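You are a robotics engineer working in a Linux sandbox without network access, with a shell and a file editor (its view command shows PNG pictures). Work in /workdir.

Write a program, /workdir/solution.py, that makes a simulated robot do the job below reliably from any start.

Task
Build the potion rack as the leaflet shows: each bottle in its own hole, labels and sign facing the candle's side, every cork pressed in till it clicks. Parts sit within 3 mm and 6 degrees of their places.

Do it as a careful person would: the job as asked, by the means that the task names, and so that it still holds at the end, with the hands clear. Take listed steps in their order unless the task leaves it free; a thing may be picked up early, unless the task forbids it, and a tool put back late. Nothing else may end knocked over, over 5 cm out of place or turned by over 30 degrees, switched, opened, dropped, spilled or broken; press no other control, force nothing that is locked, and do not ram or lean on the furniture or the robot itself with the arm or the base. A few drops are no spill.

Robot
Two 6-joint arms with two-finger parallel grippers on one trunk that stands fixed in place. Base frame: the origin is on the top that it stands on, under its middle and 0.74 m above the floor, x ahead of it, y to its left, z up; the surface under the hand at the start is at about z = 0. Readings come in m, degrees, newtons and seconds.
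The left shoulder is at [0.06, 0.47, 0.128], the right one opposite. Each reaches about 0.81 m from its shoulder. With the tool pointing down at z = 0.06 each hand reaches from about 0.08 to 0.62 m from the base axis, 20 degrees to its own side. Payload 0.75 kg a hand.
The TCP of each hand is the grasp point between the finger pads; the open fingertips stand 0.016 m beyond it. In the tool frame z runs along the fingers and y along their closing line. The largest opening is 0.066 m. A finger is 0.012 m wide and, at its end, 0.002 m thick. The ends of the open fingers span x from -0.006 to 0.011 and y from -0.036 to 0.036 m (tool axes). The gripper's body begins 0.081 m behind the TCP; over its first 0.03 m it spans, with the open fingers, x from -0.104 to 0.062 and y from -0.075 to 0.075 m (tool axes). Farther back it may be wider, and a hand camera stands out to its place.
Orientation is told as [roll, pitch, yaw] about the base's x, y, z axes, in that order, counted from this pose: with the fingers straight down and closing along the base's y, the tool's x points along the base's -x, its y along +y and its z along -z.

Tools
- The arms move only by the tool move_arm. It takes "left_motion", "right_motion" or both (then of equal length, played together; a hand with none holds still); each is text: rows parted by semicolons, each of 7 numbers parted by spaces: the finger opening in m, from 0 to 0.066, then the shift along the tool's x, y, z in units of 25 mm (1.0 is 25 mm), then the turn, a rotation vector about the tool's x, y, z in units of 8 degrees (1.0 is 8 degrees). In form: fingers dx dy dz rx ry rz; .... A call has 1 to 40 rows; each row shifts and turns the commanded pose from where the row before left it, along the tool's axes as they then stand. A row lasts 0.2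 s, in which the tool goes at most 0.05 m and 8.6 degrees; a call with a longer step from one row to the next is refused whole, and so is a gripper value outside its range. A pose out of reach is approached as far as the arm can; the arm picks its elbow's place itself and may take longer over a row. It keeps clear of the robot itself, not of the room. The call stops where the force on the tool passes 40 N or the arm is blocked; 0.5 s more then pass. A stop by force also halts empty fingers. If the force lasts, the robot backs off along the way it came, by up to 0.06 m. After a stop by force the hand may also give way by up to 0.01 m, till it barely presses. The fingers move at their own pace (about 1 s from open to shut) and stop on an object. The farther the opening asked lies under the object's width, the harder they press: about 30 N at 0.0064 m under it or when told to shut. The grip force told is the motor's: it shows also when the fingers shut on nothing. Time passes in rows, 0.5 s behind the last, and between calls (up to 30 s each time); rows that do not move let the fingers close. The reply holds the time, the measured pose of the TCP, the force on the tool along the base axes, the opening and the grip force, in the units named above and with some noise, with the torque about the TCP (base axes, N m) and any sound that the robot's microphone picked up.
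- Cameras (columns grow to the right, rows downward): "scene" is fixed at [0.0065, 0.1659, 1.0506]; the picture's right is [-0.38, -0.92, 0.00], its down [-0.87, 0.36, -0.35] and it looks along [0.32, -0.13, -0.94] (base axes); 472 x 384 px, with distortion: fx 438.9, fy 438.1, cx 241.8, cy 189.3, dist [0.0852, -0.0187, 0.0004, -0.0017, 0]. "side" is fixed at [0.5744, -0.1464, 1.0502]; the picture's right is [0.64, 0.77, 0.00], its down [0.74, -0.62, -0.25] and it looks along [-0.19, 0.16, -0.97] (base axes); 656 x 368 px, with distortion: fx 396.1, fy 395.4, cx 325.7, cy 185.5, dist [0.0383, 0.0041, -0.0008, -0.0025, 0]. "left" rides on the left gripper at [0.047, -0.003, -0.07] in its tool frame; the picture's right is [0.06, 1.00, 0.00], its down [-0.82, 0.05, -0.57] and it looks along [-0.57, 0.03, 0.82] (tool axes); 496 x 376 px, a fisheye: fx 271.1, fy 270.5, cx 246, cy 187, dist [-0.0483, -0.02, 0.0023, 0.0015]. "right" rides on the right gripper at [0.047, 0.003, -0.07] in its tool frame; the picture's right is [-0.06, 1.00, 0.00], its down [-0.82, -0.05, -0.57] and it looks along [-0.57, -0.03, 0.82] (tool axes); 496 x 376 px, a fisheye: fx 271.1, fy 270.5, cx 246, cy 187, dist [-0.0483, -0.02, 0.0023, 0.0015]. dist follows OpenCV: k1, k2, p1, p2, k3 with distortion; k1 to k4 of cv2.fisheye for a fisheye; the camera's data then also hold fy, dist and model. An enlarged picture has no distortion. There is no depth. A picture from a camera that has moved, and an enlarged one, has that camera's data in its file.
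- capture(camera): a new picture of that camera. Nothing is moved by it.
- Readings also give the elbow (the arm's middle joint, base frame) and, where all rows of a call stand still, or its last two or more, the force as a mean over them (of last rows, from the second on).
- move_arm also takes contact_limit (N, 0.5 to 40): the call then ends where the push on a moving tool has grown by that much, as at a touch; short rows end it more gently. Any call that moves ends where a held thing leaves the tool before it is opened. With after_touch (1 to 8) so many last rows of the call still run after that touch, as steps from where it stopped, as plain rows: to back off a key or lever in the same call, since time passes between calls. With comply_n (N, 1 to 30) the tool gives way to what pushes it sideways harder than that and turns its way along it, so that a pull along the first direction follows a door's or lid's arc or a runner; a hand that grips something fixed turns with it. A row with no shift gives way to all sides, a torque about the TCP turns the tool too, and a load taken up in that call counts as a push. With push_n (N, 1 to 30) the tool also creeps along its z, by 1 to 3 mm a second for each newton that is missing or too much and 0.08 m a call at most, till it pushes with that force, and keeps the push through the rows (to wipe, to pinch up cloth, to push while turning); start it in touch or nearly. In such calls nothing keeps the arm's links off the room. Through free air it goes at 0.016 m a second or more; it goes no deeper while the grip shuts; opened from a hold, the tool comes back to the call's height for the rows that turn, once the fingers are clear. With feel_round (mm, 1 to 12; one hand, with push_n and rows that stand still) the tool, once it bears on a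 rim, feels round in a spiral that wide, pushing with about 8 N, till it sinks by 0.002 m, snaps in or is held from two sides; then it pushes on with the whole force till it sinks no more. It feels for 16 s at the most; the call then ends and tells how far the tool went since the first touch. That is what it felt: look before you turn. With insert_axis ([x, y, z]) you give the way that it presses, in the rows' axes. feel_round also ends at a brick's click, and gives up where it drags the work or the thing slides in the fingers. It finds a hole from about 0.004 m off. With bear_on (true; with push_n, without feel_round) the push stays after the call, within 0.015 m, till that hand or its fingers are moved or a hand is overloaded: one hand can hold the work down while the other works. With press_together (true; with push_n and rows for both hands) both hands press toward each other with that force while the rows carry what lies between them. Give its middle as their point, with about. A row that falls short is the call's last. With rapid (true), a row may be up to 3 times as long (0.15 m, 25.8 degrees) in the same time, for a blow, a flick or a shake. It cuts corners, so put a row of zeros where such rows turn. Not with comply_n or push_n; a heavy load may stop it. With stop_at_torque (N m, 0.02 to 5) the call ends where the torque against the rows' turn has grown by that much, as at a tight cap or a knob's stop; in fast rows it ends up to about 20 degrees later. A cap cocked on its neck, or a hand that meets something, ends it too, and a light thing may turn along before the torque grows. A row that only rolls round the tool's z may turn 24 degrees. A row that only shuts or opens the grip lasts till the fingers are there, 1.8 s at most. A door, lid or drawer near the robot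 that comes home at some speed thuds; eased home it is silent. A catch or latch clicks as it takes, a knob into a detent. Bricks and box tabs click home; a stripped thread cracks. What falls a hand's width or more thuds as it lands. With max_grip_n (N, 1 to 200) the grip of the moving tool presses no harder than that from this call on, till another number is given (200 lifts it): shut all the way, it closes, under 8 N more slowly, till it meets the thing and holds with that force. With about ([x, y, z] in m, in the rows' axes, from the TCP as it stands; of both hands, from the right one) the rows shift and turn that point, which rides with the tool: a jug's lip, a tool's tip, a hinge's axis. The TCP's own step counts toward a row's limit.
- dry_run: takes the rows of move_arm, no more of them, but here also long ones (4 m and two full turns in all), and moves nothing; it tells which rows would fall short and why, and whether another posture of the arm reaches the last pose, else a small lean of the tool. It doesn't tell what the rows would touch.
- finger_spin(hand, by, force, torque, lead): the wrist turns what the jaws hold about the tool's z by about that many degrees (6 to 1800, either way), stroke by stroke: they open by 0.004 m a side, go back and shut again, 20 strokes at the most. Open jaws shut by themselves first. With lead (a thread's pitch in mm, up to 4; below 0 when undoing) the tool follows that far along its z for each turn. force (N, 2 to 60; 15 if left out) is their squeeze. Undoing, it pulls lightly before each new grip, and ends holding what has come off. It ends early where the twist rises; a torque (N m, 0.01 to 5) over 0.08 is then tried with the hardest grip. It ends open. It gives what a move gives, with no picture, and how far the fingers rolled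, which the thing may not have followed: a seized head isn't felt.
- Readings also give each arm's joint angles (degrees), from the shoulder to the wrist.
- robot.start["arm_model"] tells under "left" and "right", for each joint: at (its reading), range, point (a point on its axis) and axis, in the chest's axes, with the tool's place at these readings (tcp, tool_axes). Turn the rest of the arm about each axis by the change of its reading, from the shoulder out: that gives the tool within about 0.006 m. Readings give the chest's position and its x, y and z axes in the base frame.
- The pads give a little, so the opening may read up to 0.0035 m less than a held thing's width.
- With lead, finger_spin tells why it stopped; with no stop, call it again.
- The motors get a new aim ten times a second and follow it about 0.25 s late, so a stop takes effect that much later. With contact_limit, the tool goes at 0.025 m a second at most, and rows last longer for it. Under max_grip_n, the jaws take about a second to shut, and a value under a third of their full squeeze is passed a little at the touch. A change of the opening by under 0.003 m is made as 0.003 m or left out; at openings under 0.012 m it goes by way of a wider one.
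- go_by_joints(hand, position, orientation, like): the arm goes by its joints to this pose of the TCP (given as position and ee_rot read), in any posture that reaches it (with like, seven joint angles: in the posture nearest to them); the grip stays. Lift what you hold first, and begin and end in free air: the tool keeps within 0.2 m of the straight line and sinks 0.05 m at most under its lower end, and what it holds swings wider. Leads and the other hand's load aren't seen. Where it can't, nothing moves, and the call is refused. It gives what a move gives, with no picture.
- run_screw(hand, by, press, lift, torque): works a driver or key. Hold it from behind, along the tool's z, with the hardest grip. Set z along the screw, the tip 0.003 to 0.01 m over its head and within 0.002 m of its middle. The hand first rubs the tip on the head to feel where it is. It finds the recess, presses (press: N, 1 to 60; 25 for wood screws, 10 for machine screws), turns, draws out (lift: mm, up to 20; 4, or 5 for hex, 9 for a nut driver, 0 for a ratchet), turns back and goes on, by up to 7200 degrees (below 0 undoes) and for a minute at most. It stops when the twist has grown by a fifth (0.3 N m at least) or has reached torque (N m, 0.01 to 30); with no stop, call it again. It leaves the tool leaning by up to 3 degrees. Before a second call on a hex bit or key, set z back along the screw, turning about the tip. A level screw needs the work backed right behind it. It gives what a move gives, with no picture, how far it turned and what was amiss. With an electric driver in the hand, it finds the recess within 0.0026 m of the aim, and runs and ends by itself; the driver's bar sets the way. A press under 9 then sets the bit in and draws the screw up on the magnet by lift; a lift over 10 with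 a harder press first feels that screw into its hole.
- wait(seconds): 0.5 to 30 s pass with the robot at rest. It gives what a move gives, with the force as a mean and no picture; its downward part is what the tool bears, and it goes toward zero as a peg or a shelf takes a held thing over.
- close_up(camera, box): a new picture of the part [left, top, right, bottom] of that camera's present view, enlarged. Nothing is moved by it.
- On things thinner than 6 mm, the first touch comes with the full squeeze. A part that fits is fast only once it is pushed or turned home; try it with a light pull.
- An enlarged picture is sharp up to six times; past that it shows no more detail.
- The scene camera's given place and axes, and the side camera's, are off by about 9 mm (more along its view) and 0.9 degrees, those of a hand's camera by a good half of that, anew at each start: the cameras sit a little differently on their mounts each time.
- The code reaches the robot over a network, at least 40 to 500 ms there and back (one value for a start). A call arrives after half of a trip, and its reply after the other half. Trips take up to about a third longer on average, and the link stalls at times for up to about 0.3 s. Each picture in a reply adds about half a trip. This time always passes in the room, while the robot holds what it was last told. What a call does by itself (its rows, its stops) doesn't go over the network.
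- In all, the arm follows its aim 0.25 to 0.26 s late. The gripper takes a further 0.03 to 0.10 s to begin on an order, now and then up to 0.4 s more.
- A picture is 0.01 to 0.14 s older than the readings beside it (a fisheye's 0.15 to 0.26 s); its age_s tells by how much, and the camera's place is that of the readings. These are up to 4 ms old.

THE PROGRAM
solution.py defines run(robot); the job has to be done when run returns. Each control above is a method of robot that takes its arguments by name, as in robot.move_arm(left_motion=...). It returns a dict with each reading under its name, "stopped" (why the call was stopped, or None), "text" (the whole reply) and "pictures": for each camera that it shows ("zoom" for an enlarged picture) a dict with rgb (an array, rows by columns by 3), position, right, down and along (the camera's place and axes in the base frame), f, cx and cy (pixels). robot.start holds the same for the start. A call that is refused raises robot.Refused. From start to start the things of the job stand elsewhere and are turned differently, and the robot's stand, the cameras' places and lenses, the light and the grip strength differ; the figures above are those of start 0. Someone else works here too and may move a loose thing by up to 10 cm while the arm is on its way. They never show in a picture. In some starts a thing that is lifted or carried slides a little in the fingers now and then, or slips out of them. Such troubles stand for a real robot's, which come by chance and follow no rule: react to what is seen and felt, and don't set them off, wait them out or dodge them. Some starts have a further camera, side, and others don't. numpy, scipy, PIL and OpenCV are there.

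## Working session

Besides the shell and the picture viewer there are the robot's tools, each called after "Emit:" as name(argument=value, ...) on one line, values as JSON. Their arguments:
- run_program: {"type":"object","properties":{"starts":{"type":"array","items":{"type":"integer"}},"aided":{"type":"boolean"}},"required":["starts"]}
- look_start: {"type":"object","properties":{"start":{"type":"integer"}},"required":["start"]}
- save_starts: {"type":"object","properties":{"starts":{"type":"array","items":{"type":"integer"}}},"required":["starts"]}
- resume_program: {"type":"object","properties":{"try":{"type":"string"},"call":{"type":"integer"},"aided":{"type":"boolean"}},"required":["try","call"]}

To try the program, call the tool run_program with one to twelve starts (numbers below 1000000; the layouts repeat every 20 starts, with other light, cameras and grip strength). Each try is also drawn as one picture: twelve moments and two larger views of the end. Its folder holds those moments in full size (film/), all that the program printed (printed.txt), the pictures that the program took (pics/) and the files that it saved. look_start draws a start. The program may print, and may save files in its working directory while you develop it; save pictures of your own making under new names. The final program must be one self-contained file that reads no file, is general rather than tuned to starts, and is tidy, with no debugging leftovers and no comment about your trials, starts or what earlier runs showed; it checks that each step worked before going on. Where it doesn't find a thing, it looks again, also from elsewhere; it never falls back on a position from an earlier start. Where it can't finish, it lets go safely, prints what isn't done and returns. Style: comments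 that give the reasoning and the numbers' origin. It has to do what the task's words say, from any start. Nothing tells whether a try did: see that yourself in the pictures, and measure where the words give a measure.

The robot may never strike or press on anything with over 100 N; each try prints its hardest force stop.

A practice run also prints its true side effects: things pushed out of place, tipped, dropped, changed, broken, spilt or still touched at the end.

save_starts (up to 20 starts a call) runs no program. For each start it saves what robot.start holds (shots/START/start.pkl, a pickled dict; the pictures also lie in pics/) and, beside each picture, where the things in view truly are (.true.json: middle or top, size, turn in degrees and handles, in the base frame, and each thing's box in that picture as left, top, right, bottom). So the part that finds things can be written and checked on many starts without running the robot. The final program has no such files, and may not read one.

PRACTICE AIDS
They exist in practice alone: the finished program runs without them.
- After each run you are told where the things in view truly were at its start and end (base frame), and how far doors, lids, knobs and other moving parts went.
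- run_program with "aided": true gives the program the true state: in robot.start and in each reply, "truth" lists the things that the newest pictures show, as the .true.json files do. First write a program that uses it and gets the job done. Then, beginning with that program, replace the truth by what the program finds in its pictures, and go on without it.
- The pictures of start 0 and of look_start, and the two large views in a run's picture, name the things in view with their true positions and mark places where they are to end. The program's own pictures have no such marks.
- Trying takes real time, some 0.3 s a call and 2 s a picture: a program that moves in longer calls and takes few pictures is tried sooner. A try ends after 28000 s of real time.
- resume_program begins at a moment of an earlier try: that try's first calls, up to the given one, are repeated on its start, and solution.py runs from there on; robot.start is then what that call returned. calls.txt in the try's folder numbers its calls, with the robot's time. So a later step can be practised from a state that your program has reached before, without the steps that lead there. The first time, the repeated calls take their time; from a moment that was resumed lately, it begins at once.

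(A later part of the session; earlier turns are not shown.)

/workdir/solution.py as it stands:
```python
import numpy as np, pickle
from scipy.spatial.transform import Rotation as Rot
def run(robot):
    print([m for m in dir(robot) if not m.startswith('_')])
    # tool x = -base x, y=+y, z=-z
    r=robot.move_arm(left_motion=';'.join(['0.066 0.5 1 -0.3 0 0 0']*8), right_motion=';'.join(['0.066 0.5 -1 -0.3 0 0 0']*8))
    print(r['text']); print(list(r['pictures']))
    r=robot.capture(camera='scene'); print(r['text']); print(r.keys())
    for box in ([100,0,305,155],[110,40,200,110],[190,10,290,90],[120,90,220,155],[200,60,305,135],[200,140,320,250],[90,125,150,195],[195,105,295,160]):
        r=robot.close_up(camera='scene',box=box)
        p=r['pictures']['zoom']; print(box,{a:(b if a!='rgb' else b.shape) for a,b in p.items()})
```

```bash
cd /workdir; ls runs/003_start0 runs/003_start0/*/; head -30 runs/003_start0/printed.txt | cut -c1-400; cat runs/003_start0/calls.txt | cut -c1-200
cat > mont.py <<'E'
import sys
from PIL import Image, ImageDraw
def mont(files,out,cols=3,scale=1.0,labels=None):
    ims=[Image.open(f).convert('RGB') if isinstance(f,str) else Image.fromarray(f) for f in files]
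    ims=[i.resize((int(i.width*scale),int(i.height*scale)),Image.LANCZOS) for i in ims]
    w=max(i.width for i in ims);h=max(i.height for i in ims)
    W=Image.new('RGB',(w*min(cols,len(ims)),h*((len(ims)+cols-1)//cols)))
    for k,i in enumerate(ims):
        t=labels[k] if labels else (files[k].split('/')[-1] if isinstance(files[k],str) else str(k))
        ImageDraw.Draw(i).text((3,3),t,fill=(255,255,0))
        W.paste(i,((k%cols)*w,(k//cols)*h))
    W.save(out)
if __name__=='__main__':
    mont(sys.argv[4:],sys.argv[1],int(sys.argv[2]),float(sys.argv[3]))
E
python3 mont.py pics/m.png 3 1.3 runs/003_start0/pics/*zoom.png
```

```text
runs/003_start0:
calls.txt
film
film.png
pics
printed.txt
solution.py

runs/003_start0/film/:
00_0s.png
01_0s.png
02_0s.png
03_2s.png
04_2s.png
05_2s.png
06_2s.png
07_2s.png
08_2s.png
09_4s.png
10_4s.png
11_4s.png

runs/003_start0/pics/:
000_left.json
000_left.png
000_right.json
000_right.png
000_scene.json
000_scene.png
000_side.json
000_side.png
002_scene.json
002_scene.png
003_zoom.json
003_zoom.png
004_zoom.json
004_zoom.png
005_zoom.json
005_zoom.png
006_zoom.json
006_zoom.png
007_zoom.json
007_zoom.png
008_zoom.json
008_zoom.png
009_zoom.json
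009_zoom.png
010_zoom.json
010_zoom.png
['Refused', 'start']
clock: 2.2
left_position: [0.2315, 0.3279, 0.2822]
left_ee_rot: [0.3, 0.3, -0.1]
left_contact_force: [3.1, -2.7, 3.3]
left_wrist_torque: [-0.09, -0.13, 0.03]
left_opening: 0.066
left_gripper_force: 0.0
left_joint angles: [39.7, -24.6, 0.0, 103.8, 0.0, 101.2, 39.6]
left_elbow: [0.006, 0.5149, 0.4261]
right_position: [0.2281, -0.3393, 0.2821]
right_ee_rot: [-0.4, 0.3, 0.1]
right_contact_force: [3.3, 3.9, 2.4]
right_wrist_torque: [0.1, -0.09, 0.03]
right_opening: 0.066
right_gripper_force: 0.0
right_joint angles: [37.9, -26.3, 0.0, 105.0, -0.1, 101.8, 37.8]
right_elbow: [-0.0027, -0.5191, 0.4229]
left joints allow a turn about the tool's z of: [210.0, -130.0]
right joints allow a turn about the tool's z of: [130.0, -210.0]
chest position: [-0.0, -0.0001, 0.1283]
chest axes: [[1.0, 0.0, 0.0], [0.0, 1.0, 0.0], [0.0, 0.0, 1.0]]
[]
taken
dict_keys(['stopped', 'text', 'taken', 'truth', 'pictures'])
[100, 0, 305, 155] {'position': array([0.0065, 0.1659, 1.0506]), 'right': array([-0.3838, -0.9234,  0.    ]), 'down': array([-0.8657,  0.3598, -0.348 ]), 'along': array([ 0.3214, -0.1336, -0.9375]), 'f': 1018.1, 'cx': 325.4, 'cy': 447.3, 'age_s': 0.034, 'rgb': (383, 472, 3)}
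[110, 40, 200, 110] {'position': array([0.0065, 0.1659, 1.0506]), 'right': array([-0.3838, -0.9234,  0.    ]), 'down': array([-0.8657,  0.3598, -0.348 ]), 'along': array([ 0.3214, -0.1336, -0.9375]), 'f': 2326.8, 'cx': 690.8, 'cy': 792.2, 'age_s': 0.023, 'rgb': (383, 472, 3)}
[190, 10, 290, 90] {'position': array([0.0065, 0.1659, 1.0506]), 'right': array([-0.3838, -0.9234,  0.    ]), 'down': array([-0.8657,  0.3598, -0.348 ]), 'along': array([ 0.3214, -0.1336, -0.9375]), 'f': 2083.3, 'cx': 244.1, 'cy': 847.0, 'age_s': 0.025, 'rgb': (383, 472, 3)}
[120, 90, 220, 155] {'position': array([0.0065, 0.1659, 1.0506]), 'right': array([-0.3838, -0.9234,  0.    ]), 'down': array([-0.8657,  0.3598, -0.348 ]), 'along': array([ 0.3214, -0.1336, -0.9375]), 'f': 2090.0, 'cx': 575.2, 'cy': 508.3, 'age_s': 0.024, 'rgb': (383, 472, 3)}
[200, 60, 305, 135] {'position': array([0.0065, 0.1659, 1.0506]), 'right': array([-0.3838, -0.9234,  0.    ]), 'down': array([-0.8657,  0.3598, -0.348 ]), 'along': array([ 0.3214, -0.1336, -0.9375]), 'f': 1977.5, 'cx': 187.7, 'cy': 603.3, 'age_s': 0.047, 'rgb': (383, 472, 3)}
1 2.2 s move_arm
2 2.3 s capture
3 2.5 s close_up
4 2.7 s close_up
5 2.9 s close_up
6 3.1 s close_up
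7 3.2 s close_up
8 3.4 s close_up
9 3.6 s close_up
10 3.8 s close_up
```

View /workdir/pics/m.png

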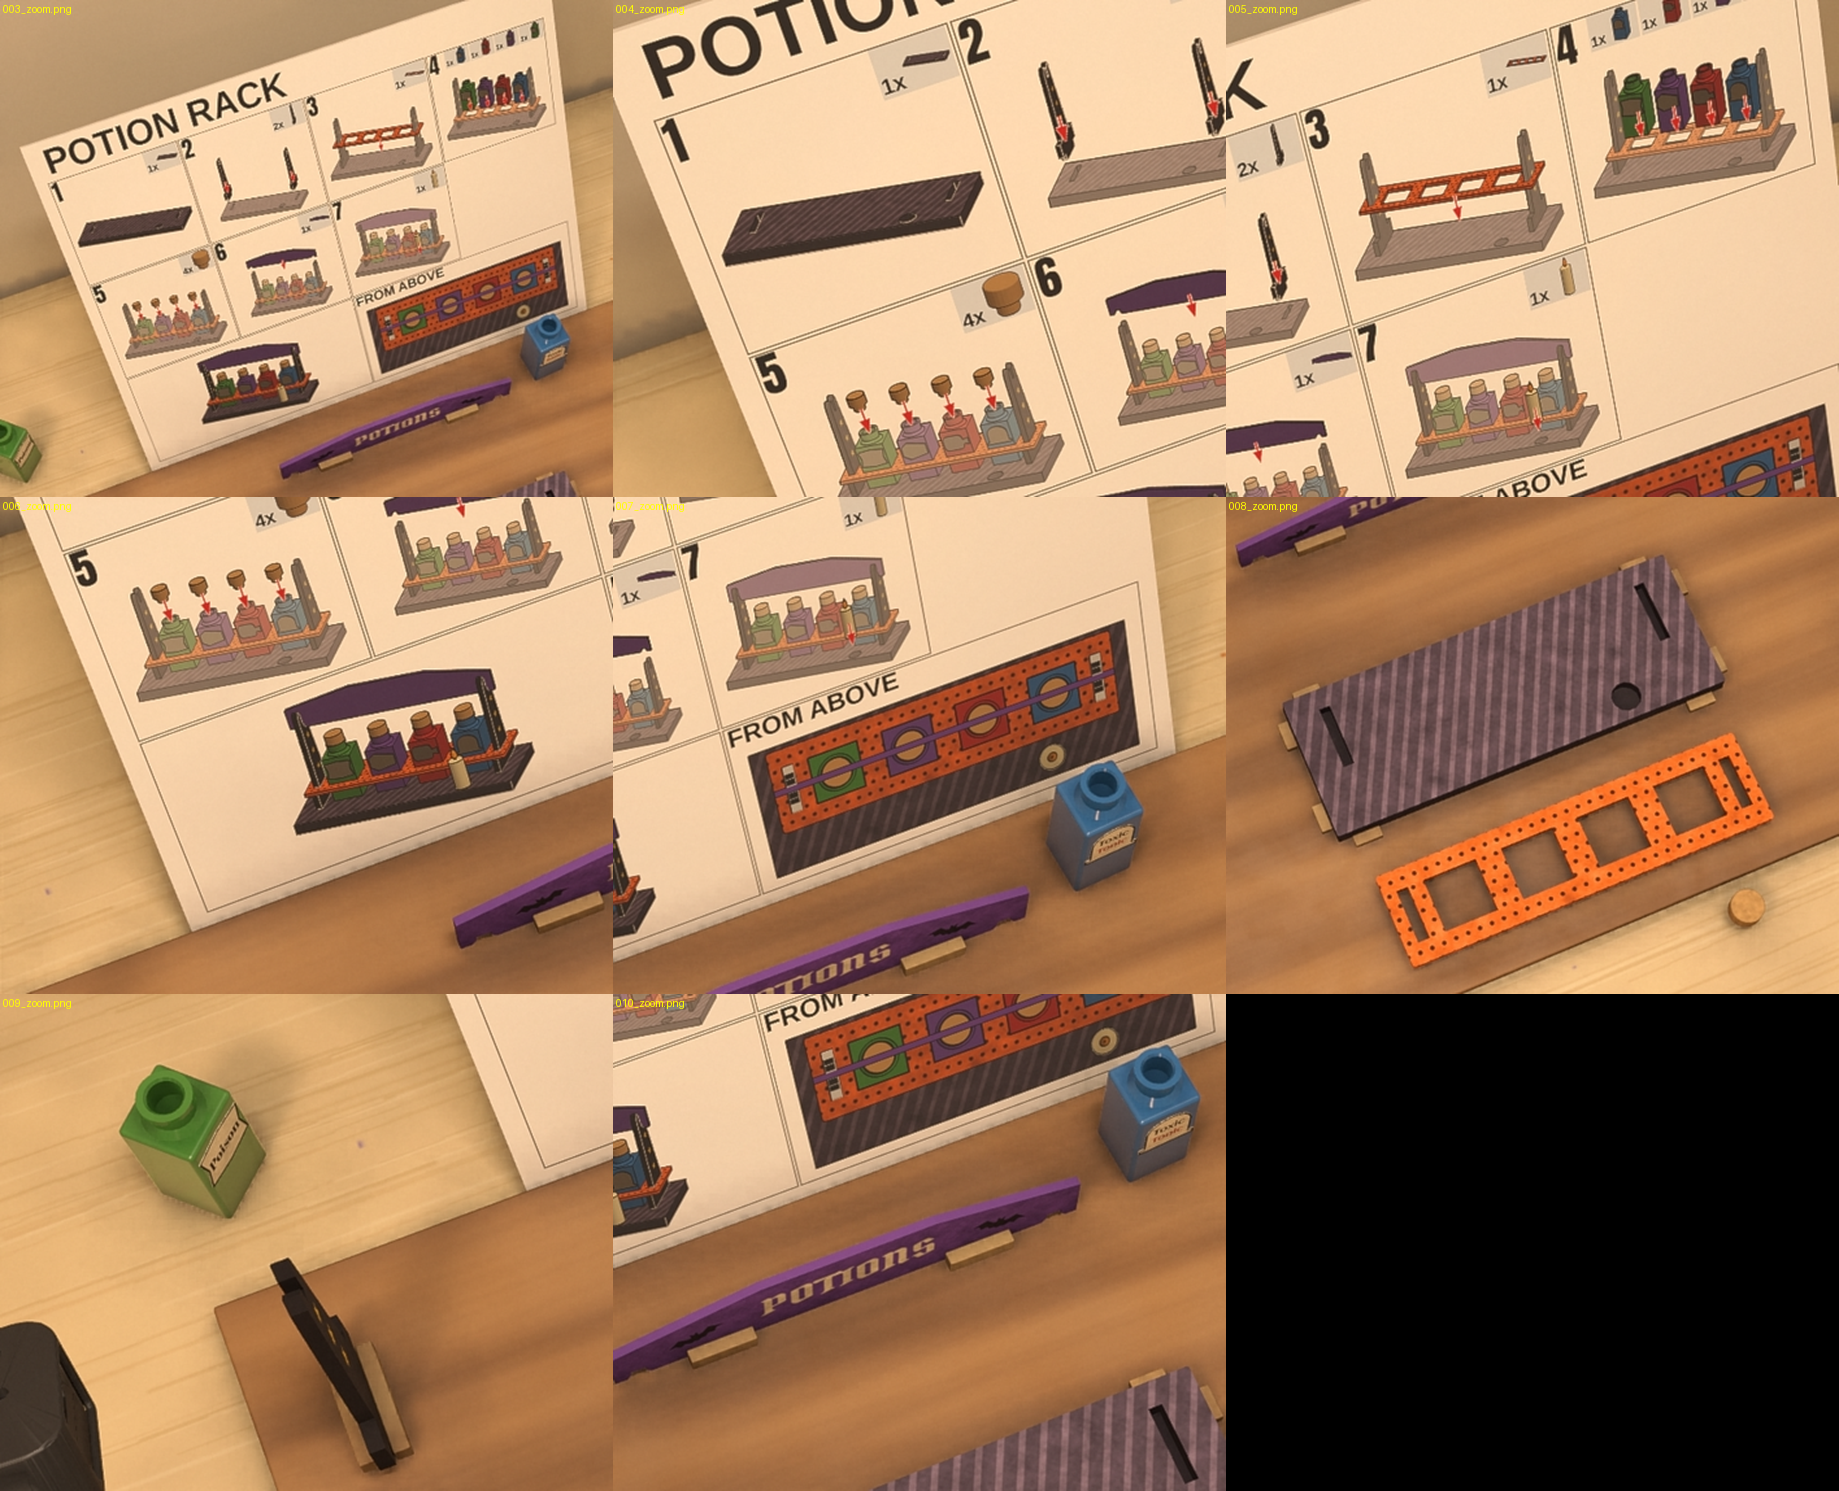

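View /workdir/runs/003_start0/film.png

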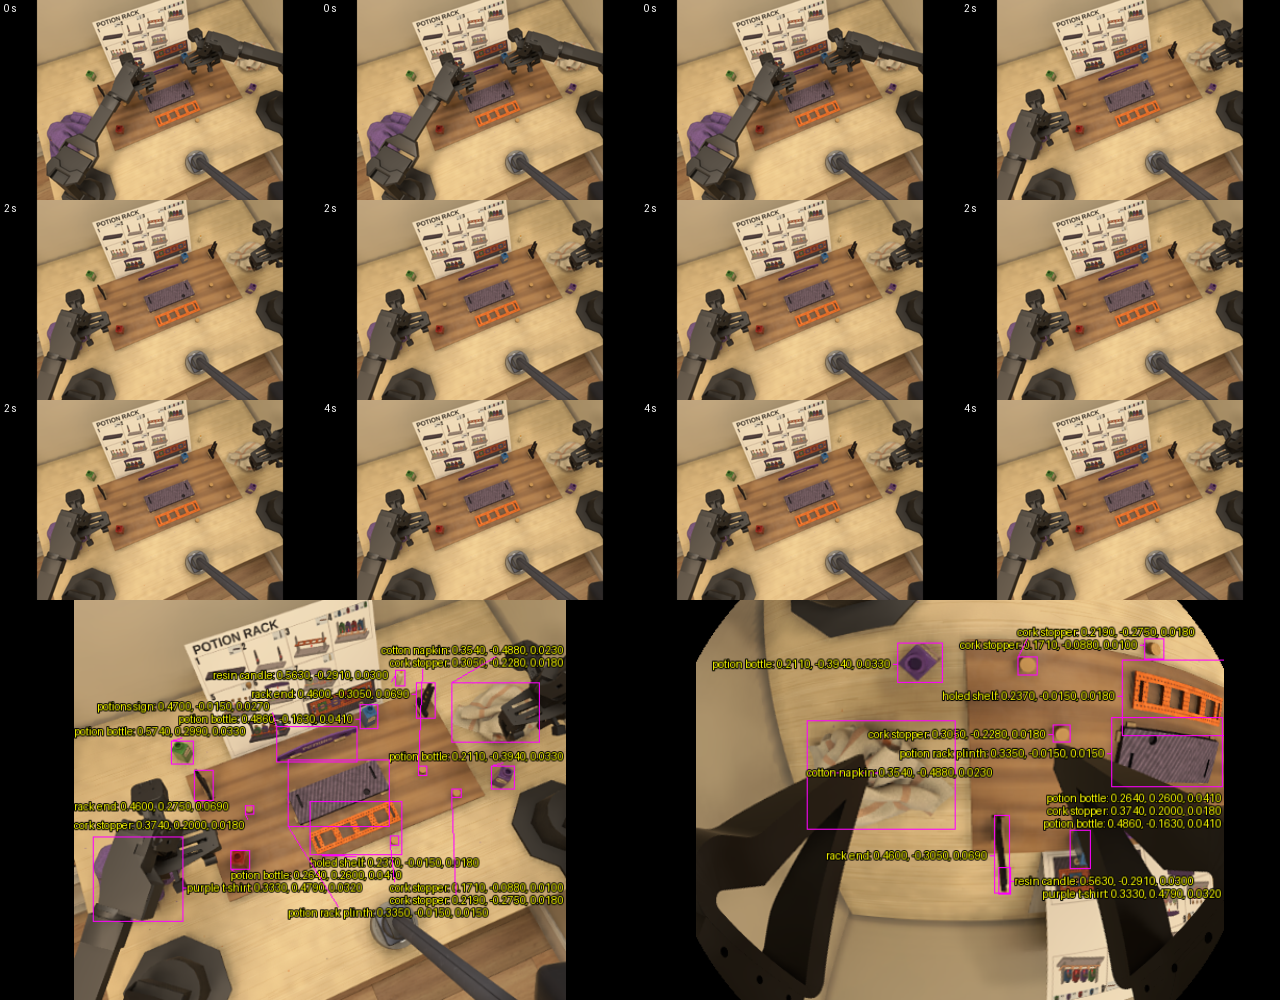

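```bash
cd /workdir; mkdir -p dev; cat > dev/x_base.py <<'E'
import numpy as np, pickle, time, os
from scipy.spatial.transform import Rotation as Rot
np.set_printoptions(precision=4,suppress=True,linewidth=200)
R0=np.diag([-1.,1,-1])
def ori(r,p,y): return Rot.from_euler('xyz',[r,p,y],degrees=True).as_matrix()@R0
def pose(rep,h): return np.array(rep[h+'_position']), ori(*rep[h+'_ee_rot'])
def rows(p0,Ra,p1,Rb,g,step=0.04,ang=8.0):
    rv=Rot.from_matrix(Ra.T@Rb).as_rotvec()
    n=max(1,int(np.ceil(max(np.linalg.norm(p1-p0)/step,np.degrees(np.linalg.norm(rv))/ang))))
    out=[];R=Ra
    for i in range(n):
        d=R.T@(p1-p0)/n/0.025; w=np.degrees(rv)/n/8
        out.append(' '.join('%.5f'%v for v in [g,*d,*w])); R=R@Rot.from_rotvec(rv/n).as_matrix()
    return out
class X:
    def __init__(s,robot):
        s.r=robot; s.rep=robot.start; s.g={'left':0.066,'right':0.066}; s.log=[]; s.n=0
    def go(s,h,p,R,g=None,**k):
        if g is not None: s.g[h]=g
        p0,Ra=pose(s.rep,h)
        rw=rows(p0,Ra,np.array(p,float),R,s.g[h])
        s.rep=s.r.move_arm(**{h+'_motion':';'.join(rw)},**k); s.n+=1
        p1,Rb=pose(s.rep,h)
        print(s.n,h,'want',np.array(p),'err mm',(p1-p)*1000,'deg',np.degrees(Rot.from_matrix(Rb@R.T).as_rotvec()).round(1),'F',s.rep[h+'_contact_force'],s.rep['stopped'])
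        return s.rep
    def raw(s,h,txt,**k):
        s.rep=s.r.move_arm(**{h+'_motion':txt},**k); s.n+=1; return s.rep
    def pic(s,cam,box=None,tag=''):
        r=s.r.capture(camera=cam) if box is None else s.r.close_up(camera=cam,box=[int(b) for b in box]); s.n+=1
        p=dict(list(r['pictures'].values())[0]); p['cam']=cam; p['tag']=tag; p['n']=s.n; p['box']=box
        p['rep']={k:v for k,v in s.rep.items() if k not in('pictures','text','truth')}; p['truth']=r.get('truth')
        s.log.append(p); return p
    def save(s,name='log.pkl'):
        pickle.dump({'start':s.r.start,'pics':s.log},open(name,'wb'))
E
cat dev/x_base.py > solution.py; cat >> solution.py <<'E'
def run(robot):
    x=X(robot); print(os.getcwd(), os.cpu_count(), os.listdir('.'))
    h='left'
    def show(t): print(t,x.rep['clock'],x.rep[h+'_position'],x.rep[h+'_ee_rot'],x.rep[h+'_contact_force'],x.rep[h+'_joint angles'])
    show('start')
    x.raw(h,';'.join(['0.066 0 1 0 0 0 0']*4)); show('y+100')
    for i in range(3): x.raw(h,'0.066 0 0 0 0 0 0'); show('zero')
    for i in range(6): x.raw(h,'0.066 0 0.04 0 0 0 0'); show('y+1')
    for i in range(12): x.raw(h,'0.066 0 -0.04 0 0 0 0'); show('y-1')
    for i in range(8): x.raw(h,'0.066 0 0 0.04 0 0 0'); show('down1')
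    for i in range(12): x.raw(h,'0.066 0 0 -0.04 0 0 0'); show('up1')
    x.rep=robot.wait(seconds=3); show('wait')
    print(robot.dry_run(left_motion='0.066 0 0 0 0 0 0')['text'])
    print(robot.dry_run(left_motion='0.066 -20 0 0 0 0 0'))
    t=time.time()
    p=x.pic('left'); print(time.time()-t)
    for box in ([0,0,496,376],[100,60,400,290],[0,0,200,150],[200,150,300,230]):
        t=time.time();p=x.pic('left',box); print(time.time()-t,{a:(b if a!='rgb' else b.shape) for a,b in p.items() if a not in('rep','truth')})
    x.save()
E
```

```text
(no output)
```

Emit:
run_program(starts=[0], aided=true)

```text
start 0: the program ran to its end; ended at 40 s after 50 calls; force stops 0; side effects: none; picture: runs/004_start0/film.png
truly, at the start (base frame, m): rack end middle [0.46, 0.275, 0.069], turned -90.0 degrees; rack end middle [0.46, -0.305, 0.069], turned -90.0 degrees; holed shelf middle [0.237, -0.015, 0.018], turned -90.0 degrees; potion bottle middle [0.574, 0.299, 0.033], turned -45.0 degrees; potion bottle middle [0.211, -0.394, 0.033], turned -139.0 degrees; potion bottle middle [0.264, 0.26, 0.041], turned 153.0 degrees; potion bottle middle [0.486, -0.163, 0.041], turned -86.0 degrees; potions sign middle [0.47, -0.015, 0.027], turned -90.0 degrees; resin candle middle [0.563, -0.291, 0.03], turned 22.0 degrees; cork stopper middle [0.171, -0.088, 0.01], turned 13.0 degrees; cork stopper middle [0.219, -0.275, 0.018], turned 14.0 degrees; cork stopper middle [0.374, 0.2, 0.018], turned 121.0 degrees; cork stopper middle [0.305, -0.228, 0.018], turned 58.0 degrees; potion rack plinth middle [0.335, -0.015, 0.015], turned -90.0 degrees; potion project board middle [0.355, -0.015, 0.008], turned -90.0 degrees; potion leaflet middle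 [0.616, -0.015, 0.133], turned -90.0 degrees
truly, at the end (base frame, m): rack end middle [0.46, 0.275, 0.069], turned -90.0 degrees; rack end middle [0.46, -0.305, 0.069], turned -90.0 degrees; holed shelf middle [0.237, -0.015, 0.018], turned -90.0 degrees; potion bottle middle [0.574, 0.299, 0.033], turned -45.0 degrees; potion bottle middle [0.211, -0.394, 0.033], turned -139.0 degrees; potion bottle middle [0.264, 0.26, 0.041], turned 153.0 degrees; potion bottle middle [0.486, -0.163, 0.041], turned -86.0 degrees; potions sign middle [0.47, -0.015, 0.027], turned -90.0 degrees; resin candle middle [0.563, -0.291, 0.03], turned 22.0 degrees; cork stopper middle [0.171, -0.088, 0.01], turned 13.0 degrees; cork stopper middle [0.219, -0.275, 0.018], turned 14.0 degrees; cork stopper middle [0.374, 0.2, 0.018], turned 121.0 degrees; cork stopper middle [0.305, -0.228, 0.018], turned 58.0 degrees; potion rack plinth middle [0.335, -0.015, 0.015], turned -90.0 degrees; potion project board middle [0.355, -0.015, 0.008], turned -90.0 degrees; purple t-shirt middle [0.333, 0.479, 0.032], its own corners (two of the hem, then the upper outer ends) [[0.254, 0.475, 0.001], [0.326, 0.483, 0.001], [0.382, 0.381, 0.001], [0.278, 0.556, 0.001]], the middle of its top edge [0.417, 0.457, 0.005], 20% lying open
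 'yaw': 13.0, 'tilt': 0, 'foot_top_z': [0.0, 0.019]}, {'name': 'cork stopper', 'centre': [0.219, -0.275, 0.018], 'size': [0.019, 0.019, 0.019], 'yaw': 14.0, 'tilt': 0, 'foot_top_z': [0.008, 0.027]}, {'name': 'cork stopper', 'centre': [0.374, 0.2, 0.018], 'size': [0.019, 0.019, 0.019], 'yaw': 121.0, 'tilt': 0, 'foot_top_z': [0.008, 0.027]}, {'name': 'cork stopper', 'centre': [0.305, -0.228, 0.018], 'size': [0.019, 0.019, 0.019], 'yaw': 58.0, 'tilt': 0, 'foot_top_z': [0.008, 0.027]}, {'name': 'potion rack plinth', 'centre': [0.335, -0.015, 0.015], 'size': [0.236, 0.084, 0.013], 'yaw': -90.0, 'tilt': 0, 'foot_top_z': [0.008, 0.021]}, {'name': 'potion project board', 'centre': [0.355, -0.015, 0.008], 'size': [0.66, 0.33, 0.016], 'yaw': -90.0, 'tilt': 0, 'foot_top_z': [0.0, 0.016]}, {'name': 'purple t-shirt', 'centre': [0.333, 0.479, 0.032], 'corners': [[0.232, 0.53, 0.004], [0.38, 0.362, 0.008], [0.432, 0.435, 0.002], [0.262, 0.579, 0.004]], 'top_z': 0.111, 'own_corners': [[0.254, 0.475, 0.001], [0.326, 0.483, 0.001], [0.382, 0.381, 0.001], [0.278, 0.556, 0.001]], 'lies_open': 0.2, 'neck': [0.417, 0.457, 0.005]}], 'pictures': {}}
0.5070555210113525
0.42937135696411133 {'position': array([0.2799, 0.2246, 0.2957]), 'right': array([-0.0582,  0.9983,  0.0066]), 'down': array([0.8196, 0.0441, 0.5712]), 'along': array([ 0.57  ,  0.0386, -0.8207]), 'f': 115.6, 'cx': 247.8, 'cy': 247.8, 'age_s': 0.205, 'rgb': (496, 496, 3), 'cam': 'left', 'tag': '', 'n': 44, 'box': [0, 0, 496, 376]}
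0.447906494140625 {'position': array([0.2799, 0.2246, 0.2958]), 'right': array([-0.0582,  0.9983,  0.0066]), 'down': array([0.8196, 0.0441, 0.5713]), 'along': array([ 0.57  ,  0.0386, -0.8207]), 'f': 348.8, 'cx': 238.8, 'cy': 271.6, 'age_s': 0.227, 'rgb': (496, 496, 3), 'cam': 'left', 'tag': '', 'n': 45, 'box': [100, 60, 400, 290]}
0.4268357753753662 {'position': array([0.2799, 0.2246, 0.2958]), 'right': array([-0.0582,  0.9983,  0.0065]), 'down': array([0.8196, 0.0441, 0.5713]), 'along': array([ 0.57  ,  0.0385, -0.8207]), 'f': 247.4, 'cx': 530.3, 'cy': 530.3, 'age_s': 0.216, 'rgb': (496, 496, 3), 'cam': 'left', 'tag': '', 'n': 46, 'box': [0, 0, 200, 150]}
0.41269683837890625 {'position': array([0.2799, 0.2246, 0.2958]), 'right': array([-0.0582,  0.9983,  0.0065]), 'down': array([0.8196, 0.0441, 0.5713]), 'along': array([ 0.57  ,  0.0385, -0.8207]), 'f': 1314.5, 'cx': 227.3, 'cy': 232.7, 'age_s': 0.215, 'rgb': (496, 496, 3), 'cam': 'left', 'tag': '', 'n': 47, 'box': [200, 150, 300, 230]}
```

```bash
cd /workdir; d=$(ls -d runs/* | tail -1); ls $d; cut -c1-420 $d/printed.txt; python3 mont.py pics/m.png 3 1 $(ls $d/pics/*.png | tail -5)
```

```text
calls.txt
film
film.png
log.pkl
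pics
printed.txt
solution.py
/workdir/runs/004_start0 2 ['.link', 'solution.py', 'printed.txt', 'pics']
start 0.0 [0.3289, 0.1326, 0.2208] [0.5, 0.3, 0.0] [-0.6, 0.1, 0.2] [51.5, 14.7, 0.0, 71.9, 0.0, 93.9, 51.4]
y+100 1.4 [0.3291, 0.2295, 0.2172] [1.1, 1.2, 0.0] [4.8, -4.0, 3.1] [41.8, 1.4, 0.0, 90.5, 0.0, 89.7, 41.7]
zero 2.2 [0.3289, 0.2308, 0.2169] [1.1, 1.2, 0.0] [5.0, -3.7, 2.5] [41.7, 1.2, 0.0, 90.8, 0.0, 89.7, 41.6]
zero 3.1 [0.3289, 0.2309, 0.2169] [1.1, 1.2, 0.0] [4.0, -3.4, 1.0] [41.7, 1.2, 0.0, 90.8, 0.0, 89.7, 41.6]
zero 3.9 [0.3289, 0.231, 0.2169] [1.1, 1.2, 0.0] [3.2, -5.2, 1.0] [41.7, 1.1, 0.0, 90.8, 0.0, 89.7, 41.6]
y+1 4.7 [0.3289, 0.232, 0.2166] [1.1, 1.2, 0.0] [4.6, -4.6, 2.0] [41.6, 1.1, 0.0, 90.9, 0.0, 89.7, 41.5]
y+1 5.5 [0.3289, 0.2329, 0.2163] [1.2, 1.2, 0.0] [4.8, -5.2, 2.5] [41.4, 0.9, 0.0, 91.2, 0.0, 89.6, 41.3]
y+1 6.4 [0.3293, 0.2334, 0.2163] [1.1, 1.2, 0.0] [4.2, -3.9, 1.4] [41.3, 0.9, 0.0, 91.2, 0.0, 89.6, 41.2]
y+1 7.2 [0.3289, 0.2344, 0.216] [1.1, 1.2, 0.0] [4.7, -4.5, 2.3] [41.2, 0.8, 0.0, 91.4, 0.0, 89.5, 41.2]
y+1 8.0 [0.3298, 0.2356, 0.216] [1.1, 1.2, 0.0] [4.9, -5.3, 1.6] [41.0, 0.8, 0.0, 91.4, 0.0, 89.5, 40.9]
y+1 8.9 [0.3296, 0.2362, 0.2159] [1.1, 1.2, 0.0] [5.3, -4.6, 2.7] [40.9, 0.7, 0.0, 91.6, 0.0, 89.5, 40.9]
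y-1 9.7 [0.3295, 0.2362, 0.2159] [1.1, 1.2, 0.0] [3.8, -2.8, 1.3] [40.9, 0.6, 0.0, 91.6, 0.0, 89.5, 40.9]
y-1 10.5 [0.3295, 0.2363, 0.216] [1.1, 1.2, 0.0] [4.1, -3.2, 1.2] [40.9, 0.6, 0.0, 91.6, 0.0, 89.4, 40.9]
y-1 11.4 [0.3295, 0.2363, 0.2161] [1.1, 1.2, 0.0] [1.3, -1.2, 0.0] [40.9, 0.6, 0.0, 91.6, 0.0, 89.4, 40.9]
y-1 12.2 [0.3292, 0.2358, 0.2162] [1.1, 1.2, -0.1] [-0.1, -0.2, -0.8] [41.0, 0.6, 0.0, 91.6, 0.0, 89.4, 40.9]
y-1 13.0 [0.3292, 0.2357, 0.2164] [1.0, 1.1, -0.1] [0.7, 0.0, -2.3] [41.0, 0.6, 0.0, 91.6, 0.0, 89.4, 40.9]
y-1 13.9 [0.3288, 0.2347, 0.2174] [0.9, 1.0, -0.1] [-0.9, 2.0, -3.1] [41.2, 0.5, 0.0, 91.5, 0.0, 89.4, 41.1]
y-1 14.7 [0.3288, 0.2344, 0.2178] [0.9, 1.0, -0.1] [-1.3, 1.5, -2.7] [41.3, 0.5, 0.0, 91.4, 0.0, 89.4, 41.1]
y-1 15.5 [0.3283, 0.2334, 0.218] [0.9, 0.9, -0.1] [-0.3, 1.7, -1.7] [41.4, 0.5, 0.0, 91.4, 0.0, 89.4, 41.3]
y-1 16.4 [0.3283, 0.2321, 0.2191] [0.7, 0.7, -0.1] [-2.2, 2.2, -3.0] [41.6, 0.5, 0.0, 91.1, 0.0, 89.4, 41.4]
y-1 17.2 [0.3276, 0.2311, 0.2195] [0.7, 0.7, -0.1] [-1.4, 1.5, -3.7] [41.7, 0.5, 0.0, 91.1, 0.0, 89.4, 41.6]
y-1 18.0 [0.328, 0.2299, 0.2209] [0.5, 0.5, -0.1] [-2.7, 2.0, -3.4] [41.9, 0.5, 0.0, 90.8, 0.0, 89.4, 41.8]
y-1 18.9 [0.3276, 0.2286, 0.222] [0.4, 0.4, 0.0] [-2.7, 3.4, -3.0] [42.0, 0.5, 0.0, 90.6, 0.0, 89.4, 41.9]
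down1 19.7 [0.3275, 0.2282, 0.2222] [0.3, 0.3, 0.0] [-1.3, 1.6, -1.9] [42.1, 0.5, 0.0, 90.6, 0.0, 89.4, 42.0]
down1 20.5 [0.3275, 0.2281, 0.2223] [0.3, 0.3, -0.1] [-0.8, 1.4, 0.8] [42.1, 0.5, 0.0, 90.5, 0.0, 89.4, 42.0]
down1 21.4 [0.3278, 0.2281, 0.2221] [0.3, 0.3, -0.1] [0.8, -0.3, 0.9] [42.1, 0.5, 0.0, 90.5, 0.0, 89.4, 42.0]
down1 22.2 [0.3283, 0.2277, 0.222] [0.2, 0.2, -0.1] [1.3, -1.3, 2.0] [42.1, 0.6, 0.0, 90.6, 0.0, 89.2, 42.0]
down1 23.0 [0.3286, 0.2273, 0.2217] [0.1, 0.1, -0.1] [1.3, -1.4, 3.3] [42.1, 0.6, 0.0, 90.6, 0.0, 89.0, 42.0]
down1 23.9 [0.3288, 0.2271, 0.2208] [0.0, 0.0, -0.1] [0.6, -1.0, 3.3] [42.1, 0.6, 0.0, 90.8, 0.0, 88.7, 42.0]
down1 24.7 [0.3287, 0.2272, 0.2193] [0.1, 0.0, -0.1] [0.8, 0.1, 2.5] [42.1, 0.6, 0.0, 91.0, 0.0, 88.5, 42.0]
down1 25.5 [0.3289, 0.2267, 0.2187] [0.0, -0.1, -0.1] [1.3, -1.4, 2.6] [42.1, 0.6, 0.0, 91.1, 0.0, 88.2, 42.0]
up1 26.3 [0.3289, 0.2267, 0.2184] [0.0, 0.0, -0.1] [0.3, -0.3, 0.7] [42.1, 0.6, 0.0, 91.2, 0.0, 88.2, 42.0]
up1 27.2 [0.3289, 0.2268, 0.2183] [0.0, 0.0, -0.1] [-0.7, 0.4, -1.0] [42.1, 0.6, 0.0, 91.2, 0.0, 88.2, 42.0]
up1 28.0 [0.3287, 0.2269, 0.2183] [0.1, 0.0, -0.1] [-1.0, 0.8, -0.5] [42.1, 0.6, 0.0, 91.2, 0.0, 88.3, 42.0]
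up1 28.8 [0.3284, 0.2275, 0.2182] [0.2, 0.2, -0.1] [-1.8, 2.5, -1.6] [42.1, 0.6, 0.0, 91.2, 0.0, 88.5, 42.0]
up1 29.7 [0.328, 0.2279, 0.2183] [0.3, 0.3, -0.1] [-1.5, 1.3, -2.1] [42.1, 0.6, 0.0, 91.2, 0.0, 88.7, 42.0]
up1 30.5 [0.3277, 0.2282, 0.2189] [0.4, 0.4, -0.1] [-2.7, 2.1, -3.7] [42.1, 0.6, 0.0, 91.0, 0.0, 88.9, 42.0]
up1 31.3 [0.3277, 0.2282, 0.2198] [0.4, 0.4, -0.1] [-2.9, 2.3, -2.2] [42.1, 0.6, 0.0, 90.9, 0.0, 89.1, 42.0]
up1 32.1 [0.3277, 0.2283, 0.2211] [0.4, 0.4, -0.1] [-3.4, 3.3, -3.1] [42.1, 0.6, 0.0, 90.6, 0.0, 89.4, 42.0]
up1 33.0 [0.3276, 0.2283, 0.2215] [0.4, 0.4, -0.1] [-2.8, 2.3, -2.5] [42.1, 0.6, 0.0, 90.5, 0.0, 89.5, 42.0]
up1 33.8 [0.3277, 0.2281, 0.223] [0.4, 0.4, -0.1] [-3.2, 1.2, -3.1] [42.1, 0.6, 0.0, 90.3, 0.0, 89.7, 42.0]
up1 34.6 [0.3278, 0.2279, 0.2243] [0.4, 0.4, 0.0] [-3.1, 2.5, -2.4] [42.1, 0.6, 0.0, 90.0, 0.0, 89.9, 42.0]
up1 35.5 [0.3278, 0.2279, 0.2248] [0.4, 0.4, 0.0] [-2.7, 2.6, -2.9] [42.1, 0.6, 0.0, 89.9, 0.0, 90.0, 42.0]
wait 39.1 [0.3284, 0.2277, 0.2254] [0.3, 0.3, 0.0] [-2.4, 1.5, -2.7] [42.1, 0.6, 0.0, 89.8, 0.0, 90.1, 42.0]
every row is in reach
{'stopped': None, 'text': 'left hand would fall short: row 1 (row 1: the arm is stretched; short by 0.302 m and 0.0 degrees; no clear posture reaches the last pose from here)', 'left hand would fall short': 'row 1 (row 1: the arm is stretched; short by 0.302 m and 0.0 degrees; no clear posture reaches the last pose from here)', 'truth': [{'name': 'rack end', 'centre': [0.46, 0.275, 0.069], 'size': [0.006, 0.054, 0.12
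0.5070555210113525
0.42937135696411133 {'position': array([0.2799, 0.2246, 0.2957]), 'right': array([-0.0582,  0.9983,  0.0066]), 'down': array([0.8196, 0.0441, 0.5712]), 'along': array([ 0.57  ,  0.0386, -0.8207]), 'f': 115.6, 'cx': 247.8, 'cy': 247.8, 'age_s': 0.205, 'rgb': (496, 496, 3), 'cam': 'left', 'tag': '', 'n': 44, 'box': [0, 0, 496, 376]}
0.447906494140625 {'position': array([0.2799, 0.2246, 0.2958]), 'right': array([-0.0582,  0.9983,  0.0066]), 'down': array([0.8196, 0.0441, 0.5713]), 'along': array([ 0.57  ,  0.0386, -0.8207]), 'f': 348.8, 'cx': 238.8, 'cy': 271.6, 'age_s': 0.227, 'rgb': (496, 496, 3), 'cam': 'left', 'tag': '', 'n': 45, 'box': [100, 60, 400, 290]}
0.4268357753753662 {'position': array([0.2799, 0.2246, 0.2958]), 'right': array([-0.0582,  0.9983,  0.0065]), 'down': array([0.8196, 0.0441, 0.5713]), 'along': array([ 0.57  ,  0.0385, -0.8207]), 'f': 247.4, 'cx': 530.3, 'cy': 530.3, 'age_s': 0.216, 'rgb': (496, 496, 3), 'cam': 'left', 'tag': '', 'n': 46, 'box': [0, 0, 200, 150]}
0.41269683837890625 {'position': array([0.2799, 0.2246, 0.2958]), 'right': array([-0.0582,  0.9983,  0.0065]), 'down': array([0.8196, 0.0441, 0.5713]), 'along': array([ 0.57  ,  0.0385, -0.8207]), 'f': 1314.5, 'cx': 227.3, 'cy': 232.7, 'age_s': 0.215, 'rgb': (496, 496, 3), 'cam': 'left', 'tag': '', 'n': 47, 'box': [200, 150, 300, 230]}
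```

View /workdir/pics/m.png

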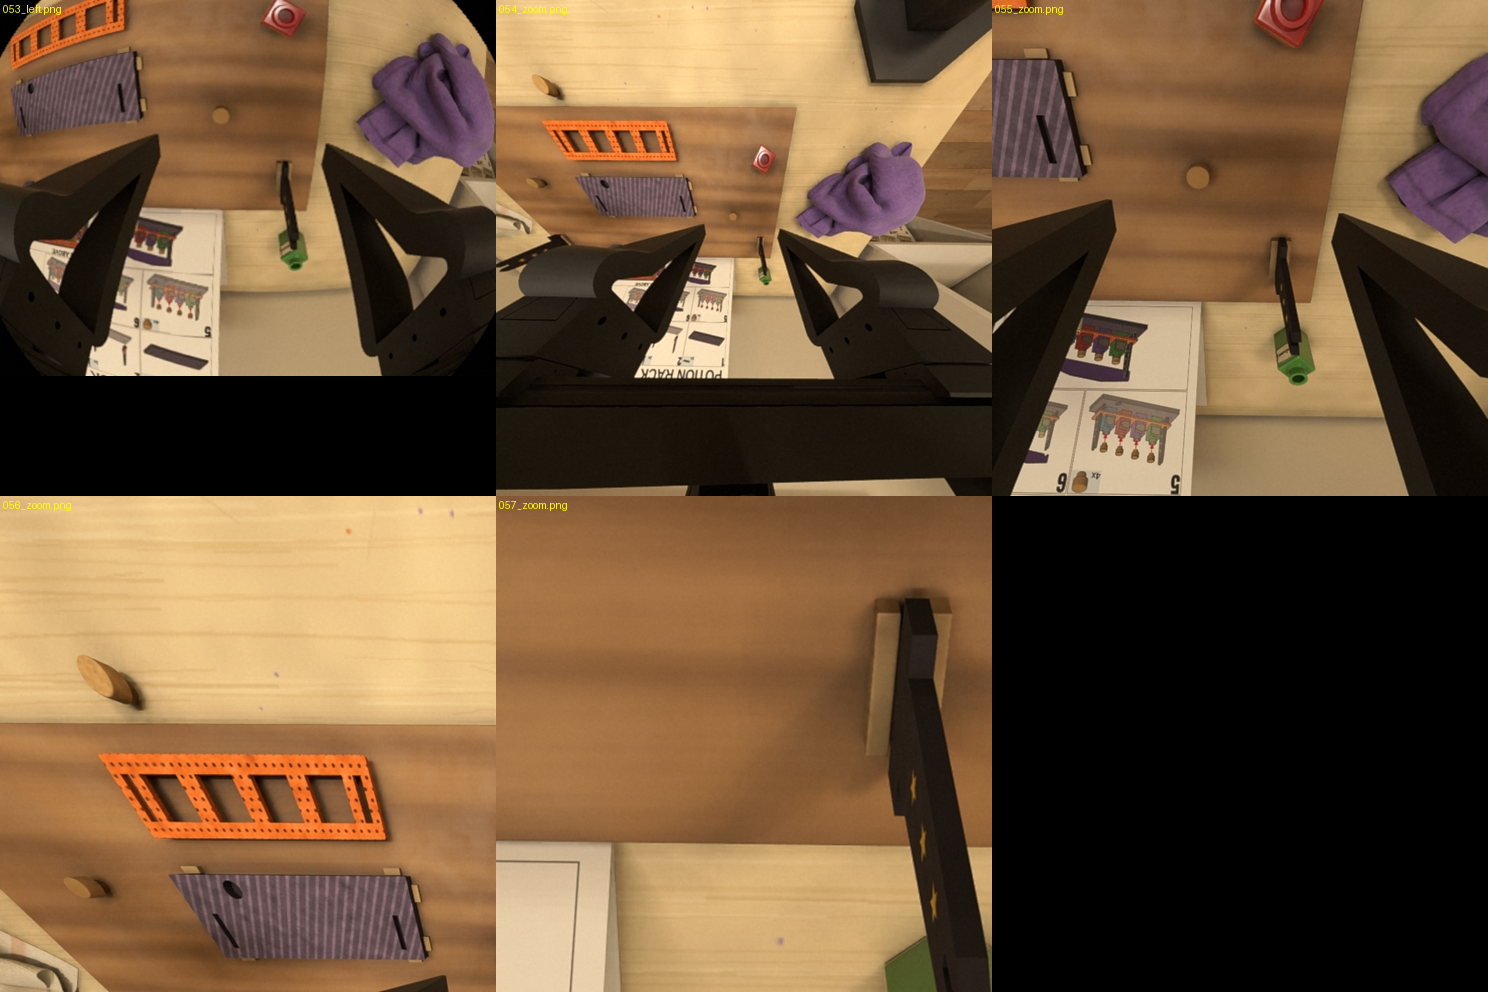

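```bash
cd /workdir; cat >> dev/x_base.py <<'E'
CAMP={'left':np.array([0.047,-0.003,-0.07]),'right':np.array([0.047,0.003,-0.07])}
def cam_in_tool(start,h):
    p,R=pose(start,h); c=start['pictures'][h]
    return R.T@(c['position']-p), R.T@np.array([c['right'],c['down'],c['along']]).T
def fish(c,Pc):
    r=np.hypot(Pc[:,0],Pc[:,1]); th=np.arctan2(r,Pc[:,2]); k=c['dist']
    d=th*(1+k[0]*th**2+k[1]*th**4+k[2]*th**6+k[3]*th**8)/np.maximum(r,1e-9)
    return np.c_[c['cx']+c['f']*d*Pc[:,0],c['cy']+c['fy']*d*Pc[:,1]]
def zoom_at(x,h,P,rad,tag=''):
    p,R=pose(x.rep,h); t,Q=cam_in_tool(x.r.start,h); C=p+R@t; Q=R@Q
    Pc=(np.array(P)-C)@Q; u=Pc[:2]/Pc[2]; w=rad/Pc[2]
    pts=np.array([[u[0]+a*w,u[1]+b*w,1] for a,b in((-1,0),(1,0),(0,1),(0,-1))])
    px=fish(x.r.start['pictures'][h],pts)
    box=[max(0,px[:,0].min()),max(0,px[:,1].min()),min(496,px[:,0].max()),min(376,px[:,1].max())]
    return x.pic(h,box,tag)
def look(x,h,P,R,dist,off=25):
    """place the tool with orientation R so that P lies at dist, off degrees from the tool's z"""
    d=R@np.array([-np.sin(np.radians(off)),0,np.cos(np.radians(off))])
    return np.array(P)-d*dist-R@CAMP[h]
def tilt(yaw,t,roll=0):
    """yaw about z; lean t so that the fingers point ahead (the way the camera looks)"""
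    return Rot.from_euler('xyz',[roll,-t,yaw],degrees=True).as_matrix()@R0
E
cat dev/x_base.py > solution.py; cat >> solution.py <<'E'
def run(robot):
    x=X(robot)
    def view(h,P,R,dist,off,rads,tag):
        T=look(x,h,P,R,dist,off)
        p,Ra=pose(x.rep,h)
        if p[2]<0.19: x.go(h,[p[0],p[1],0.2],Ra)
        x.go(h,[T[0],T[1],max(T[2],0.2)],R)
        x.go(h,T,R)
        for r in rads: zoom_at(x,h,P,r,tag)
    x.go('right',[0.25,-0.33,0.25],ori(0,0,0))
    view('left',[0.335,-0.015,0.021],tilt(0,-20),0.22,20,[0.14],'plinth')
    view('left',[0.237,-0.015,0.02],tilt(0,-20),0.22,20,[0.13],'shelf')
    view('left',[0.29,-0.015,0.02],tilt(0,-20),0.30,20,[0.16],'both')
    view('left',[0.47,-0.015,0.027],tilt(0,35),0.23,20,[0.125],'sign')
    zoom_at(x,'left',[0.47,0.07,0.027],0.04,'signL')
    zoom_at(x,'left',[0.237,-0.015,0.02],0.12,'shelf low')
    view('left',[0.46,0.275,0.07],tilt(-80,30),0.22,20,[0.085],'end')
    view('left',[0.264,0.26,0.04],tilt(-60,30),0.2,20,[0.05],'red')
    zoom_at(x,'left',[0.374,0.2,0.018],0.025,'cork')
    x.go('left',[0.25,0.3,0.25],ori(0,0,0))
    view('right',[0.563,-0.291,0.03],tilt(25,25),0.28,20,[0.05],'candle')
    view('right',[0.305,-0.228,0.018],tilt(60,50),0.2,20,[0.022],'cork')
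    zoom_at(x,'right',[0.335,-0.015,0.021],0.12,'plinth low')
    x.save()
E
```

```text
(no output)
```

Emit:
run_program(starts=[0])

```text
start 0: the program crashed; ended at 14 s after 16 calls; force stops 0; side effects: none; picture: runs/005_start0/film.png
truly, at the start (base frame, m): rack end middle [0.46, 0.275, 0.069], turned -90.0 degrees; rack end middle [0.46, -0.305, 0.069], turned -90.0 degrees; holed shelf middle [0.237, -0.015, 0.018], turned -90.0 degrees; potion bottle middle [0.574, 0.299, 0.033], turned -45.0 degrees; potion bottle middle [0.211, -0.394, 0.033], turned -139.0 degrees; potion bottle middle [0.264, 0.26, 0.041], turned 153.0 degrees; potion bottle middle [0.486, -0.163, 0.041], turned -86.0 degrees; potions sign middle [0.47, -0.015, 0.027], turned -90.0 degrees; resin candle middle [0.563, -0.291, 0.03], turned 22.0 degrees; cork stopper middle [0.171, -0.088, 0.01], turned 13.0 degrees; cork stopper middle [0.219, -0.275, 0.018], turned 14.0 degrees; cork stopper middle [0.374, 0.2, 0.018], turned 121.0 degrees; cork stopper middle [0.305, -0.228, 0.018], turned 58.0 degrees; potion rack plinth middle [0.335, -0.015, 0.015], turned -90.0 degrees; potion project board middle [0.355, -0.015, 0.008], turned -90.0 degrees; potion leaflet middle [0.616, -0.015, 0.133], turned -90.0 degrees
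truly, at the end (base frame, m): rack end middle [0.46, 0.275, 0.069], turned -90.0 degrees; rack end middle [0.46, -0.305, 0.069], turned -90.0 degrees; holed shelf middle [0.237, -0.015, 0.018], turned -90.0 degrees; potion bottle middle [0.574, 0.299, 0.033], turned -45.0 degrees; potion bottle middle [0.211, -0.394, 0.033], turned -139.0 degrees; potion bottle middle [0.264, 0.26, 0.041], turned 153.0 degrees; potion bottle middle [0.486, -0.163, 0.041], turned -86.0 degrees; potions sign middle [0.47, -0.015, 0.027], turned -90.0 degrees; resin candle middle [0.563, -0.291, 0.03], turned 22.0 degrees; cork stopper middle [0.171, -0.088, 0.01], turned 13.0 degrees; cork stopper middle [0.219, -0.275, 0.018], turned 14.0 degrees; cork stopper middle [0.374, 0.2, 0.018], turned 121.0 degrees; cork stopper middle [0.305, -0.228, 0.018], turned 58.0 degrees; potion rack plinth middle [0.335, -0.015, 0.015], turned -90.0 degrees; potion project board middle [0.355, -0.015, 0.008], turned -90.0 degrees; potion leaflet middle [0.616, -0.015, 0.133], turned -90.0 degrees
1 right want [ 0.25 -0.33  0.25] err mm [ 2.9  3.  -2.1] deg [0.1 0.2 0.1] F [3.1, 2.1, 2.6] None
2 left want [ 0.3552 -0.012   0.2   ] err mm [-7.2241 57.     11.7   ] deg [-0.1 -7.9  0.1] F [-0.8, 3.1, -1.2] None
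3 left want [ 0.3552 -0.012   0.1591] err mm [-8.3241 56.3    52.7534] deg [-0.2 -7.9  0.1] F [-1.0, 1.9, 0.9] None
5 left want [ 0.2572 -0.012   0.2   ] err mm [ 0.5759  4.     -0.4   ] deg [ 0.2 -0.3  0. ] F [-0.8, 0.7, 1.4] None
6 left want [ 0.2572 -0.012   0.1581] err mm [ -0.4241  -2.6    -22.5466] deg [2.2 1.7 0. ] F [7.6, -12.7, 1.8] None
8 left want [ 0.2568 -0.0146  0.2   ] err mm [ -2.5   2.3 -18.7] deg [-0.6 -0.4 -0. ] F [2.8, -5.6, -0.5] None
9 left want [ 0.3102 -0.012   0.2381] err mm [-55.6241   0.4    -46.7466] deg [ 0.6  0.6 -0.2] F [-1.8, 2.2, -1.7] None
10 left want [ 0.3102 -0.012   0.2381] err mm [-56.0241   0.9    -44.5466] deg [ 0.4  0.5 -0.3] F [-1.2, 2.2, -0.7] None
12 left want [ 0.3602 -0.012   0.2   ] err mm [  0.3545   0.4    -13.    ] deg [1.4 1.2 0.5] F [4.5, -10.9, 1.9] None
13 left want [ 0.3602 -0.012   0.1285] err mm [1.8545 1.1    0.36  ] deg [ 0.  -0.2  0.1] F [3.6, -9.9, 0.6] None
Traceback (most recent call last):
  File "solution.py", line 72, in run
    zoom_at(x,'left',[0.237,-0.015,0.02],0.12,'shelf low')
    ~~~~~~~^^^^^^^^^^^^^^^^^^^^^^^^^^^^^^^^^^^^^^^^^^^^^^^
  File "solution.py", line 49, in zoom_at
    return x.pic(h,box,tag)
           ~~~~~^^^^^^^^^^^
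  File "solution.py", line 29, in pic
    r=s.r.capture(camera=cam) if box is None else s.r.close_up(camera=cam,box=[int(b) for b in box]); s.n+=1
                                                  ~~~~~~~~~~~~^^^^^^^^^^^^^^^^^^^^^^^^^^^^^^^^^^^^^^
Refused: -82 is not a number from 0 to 376
```

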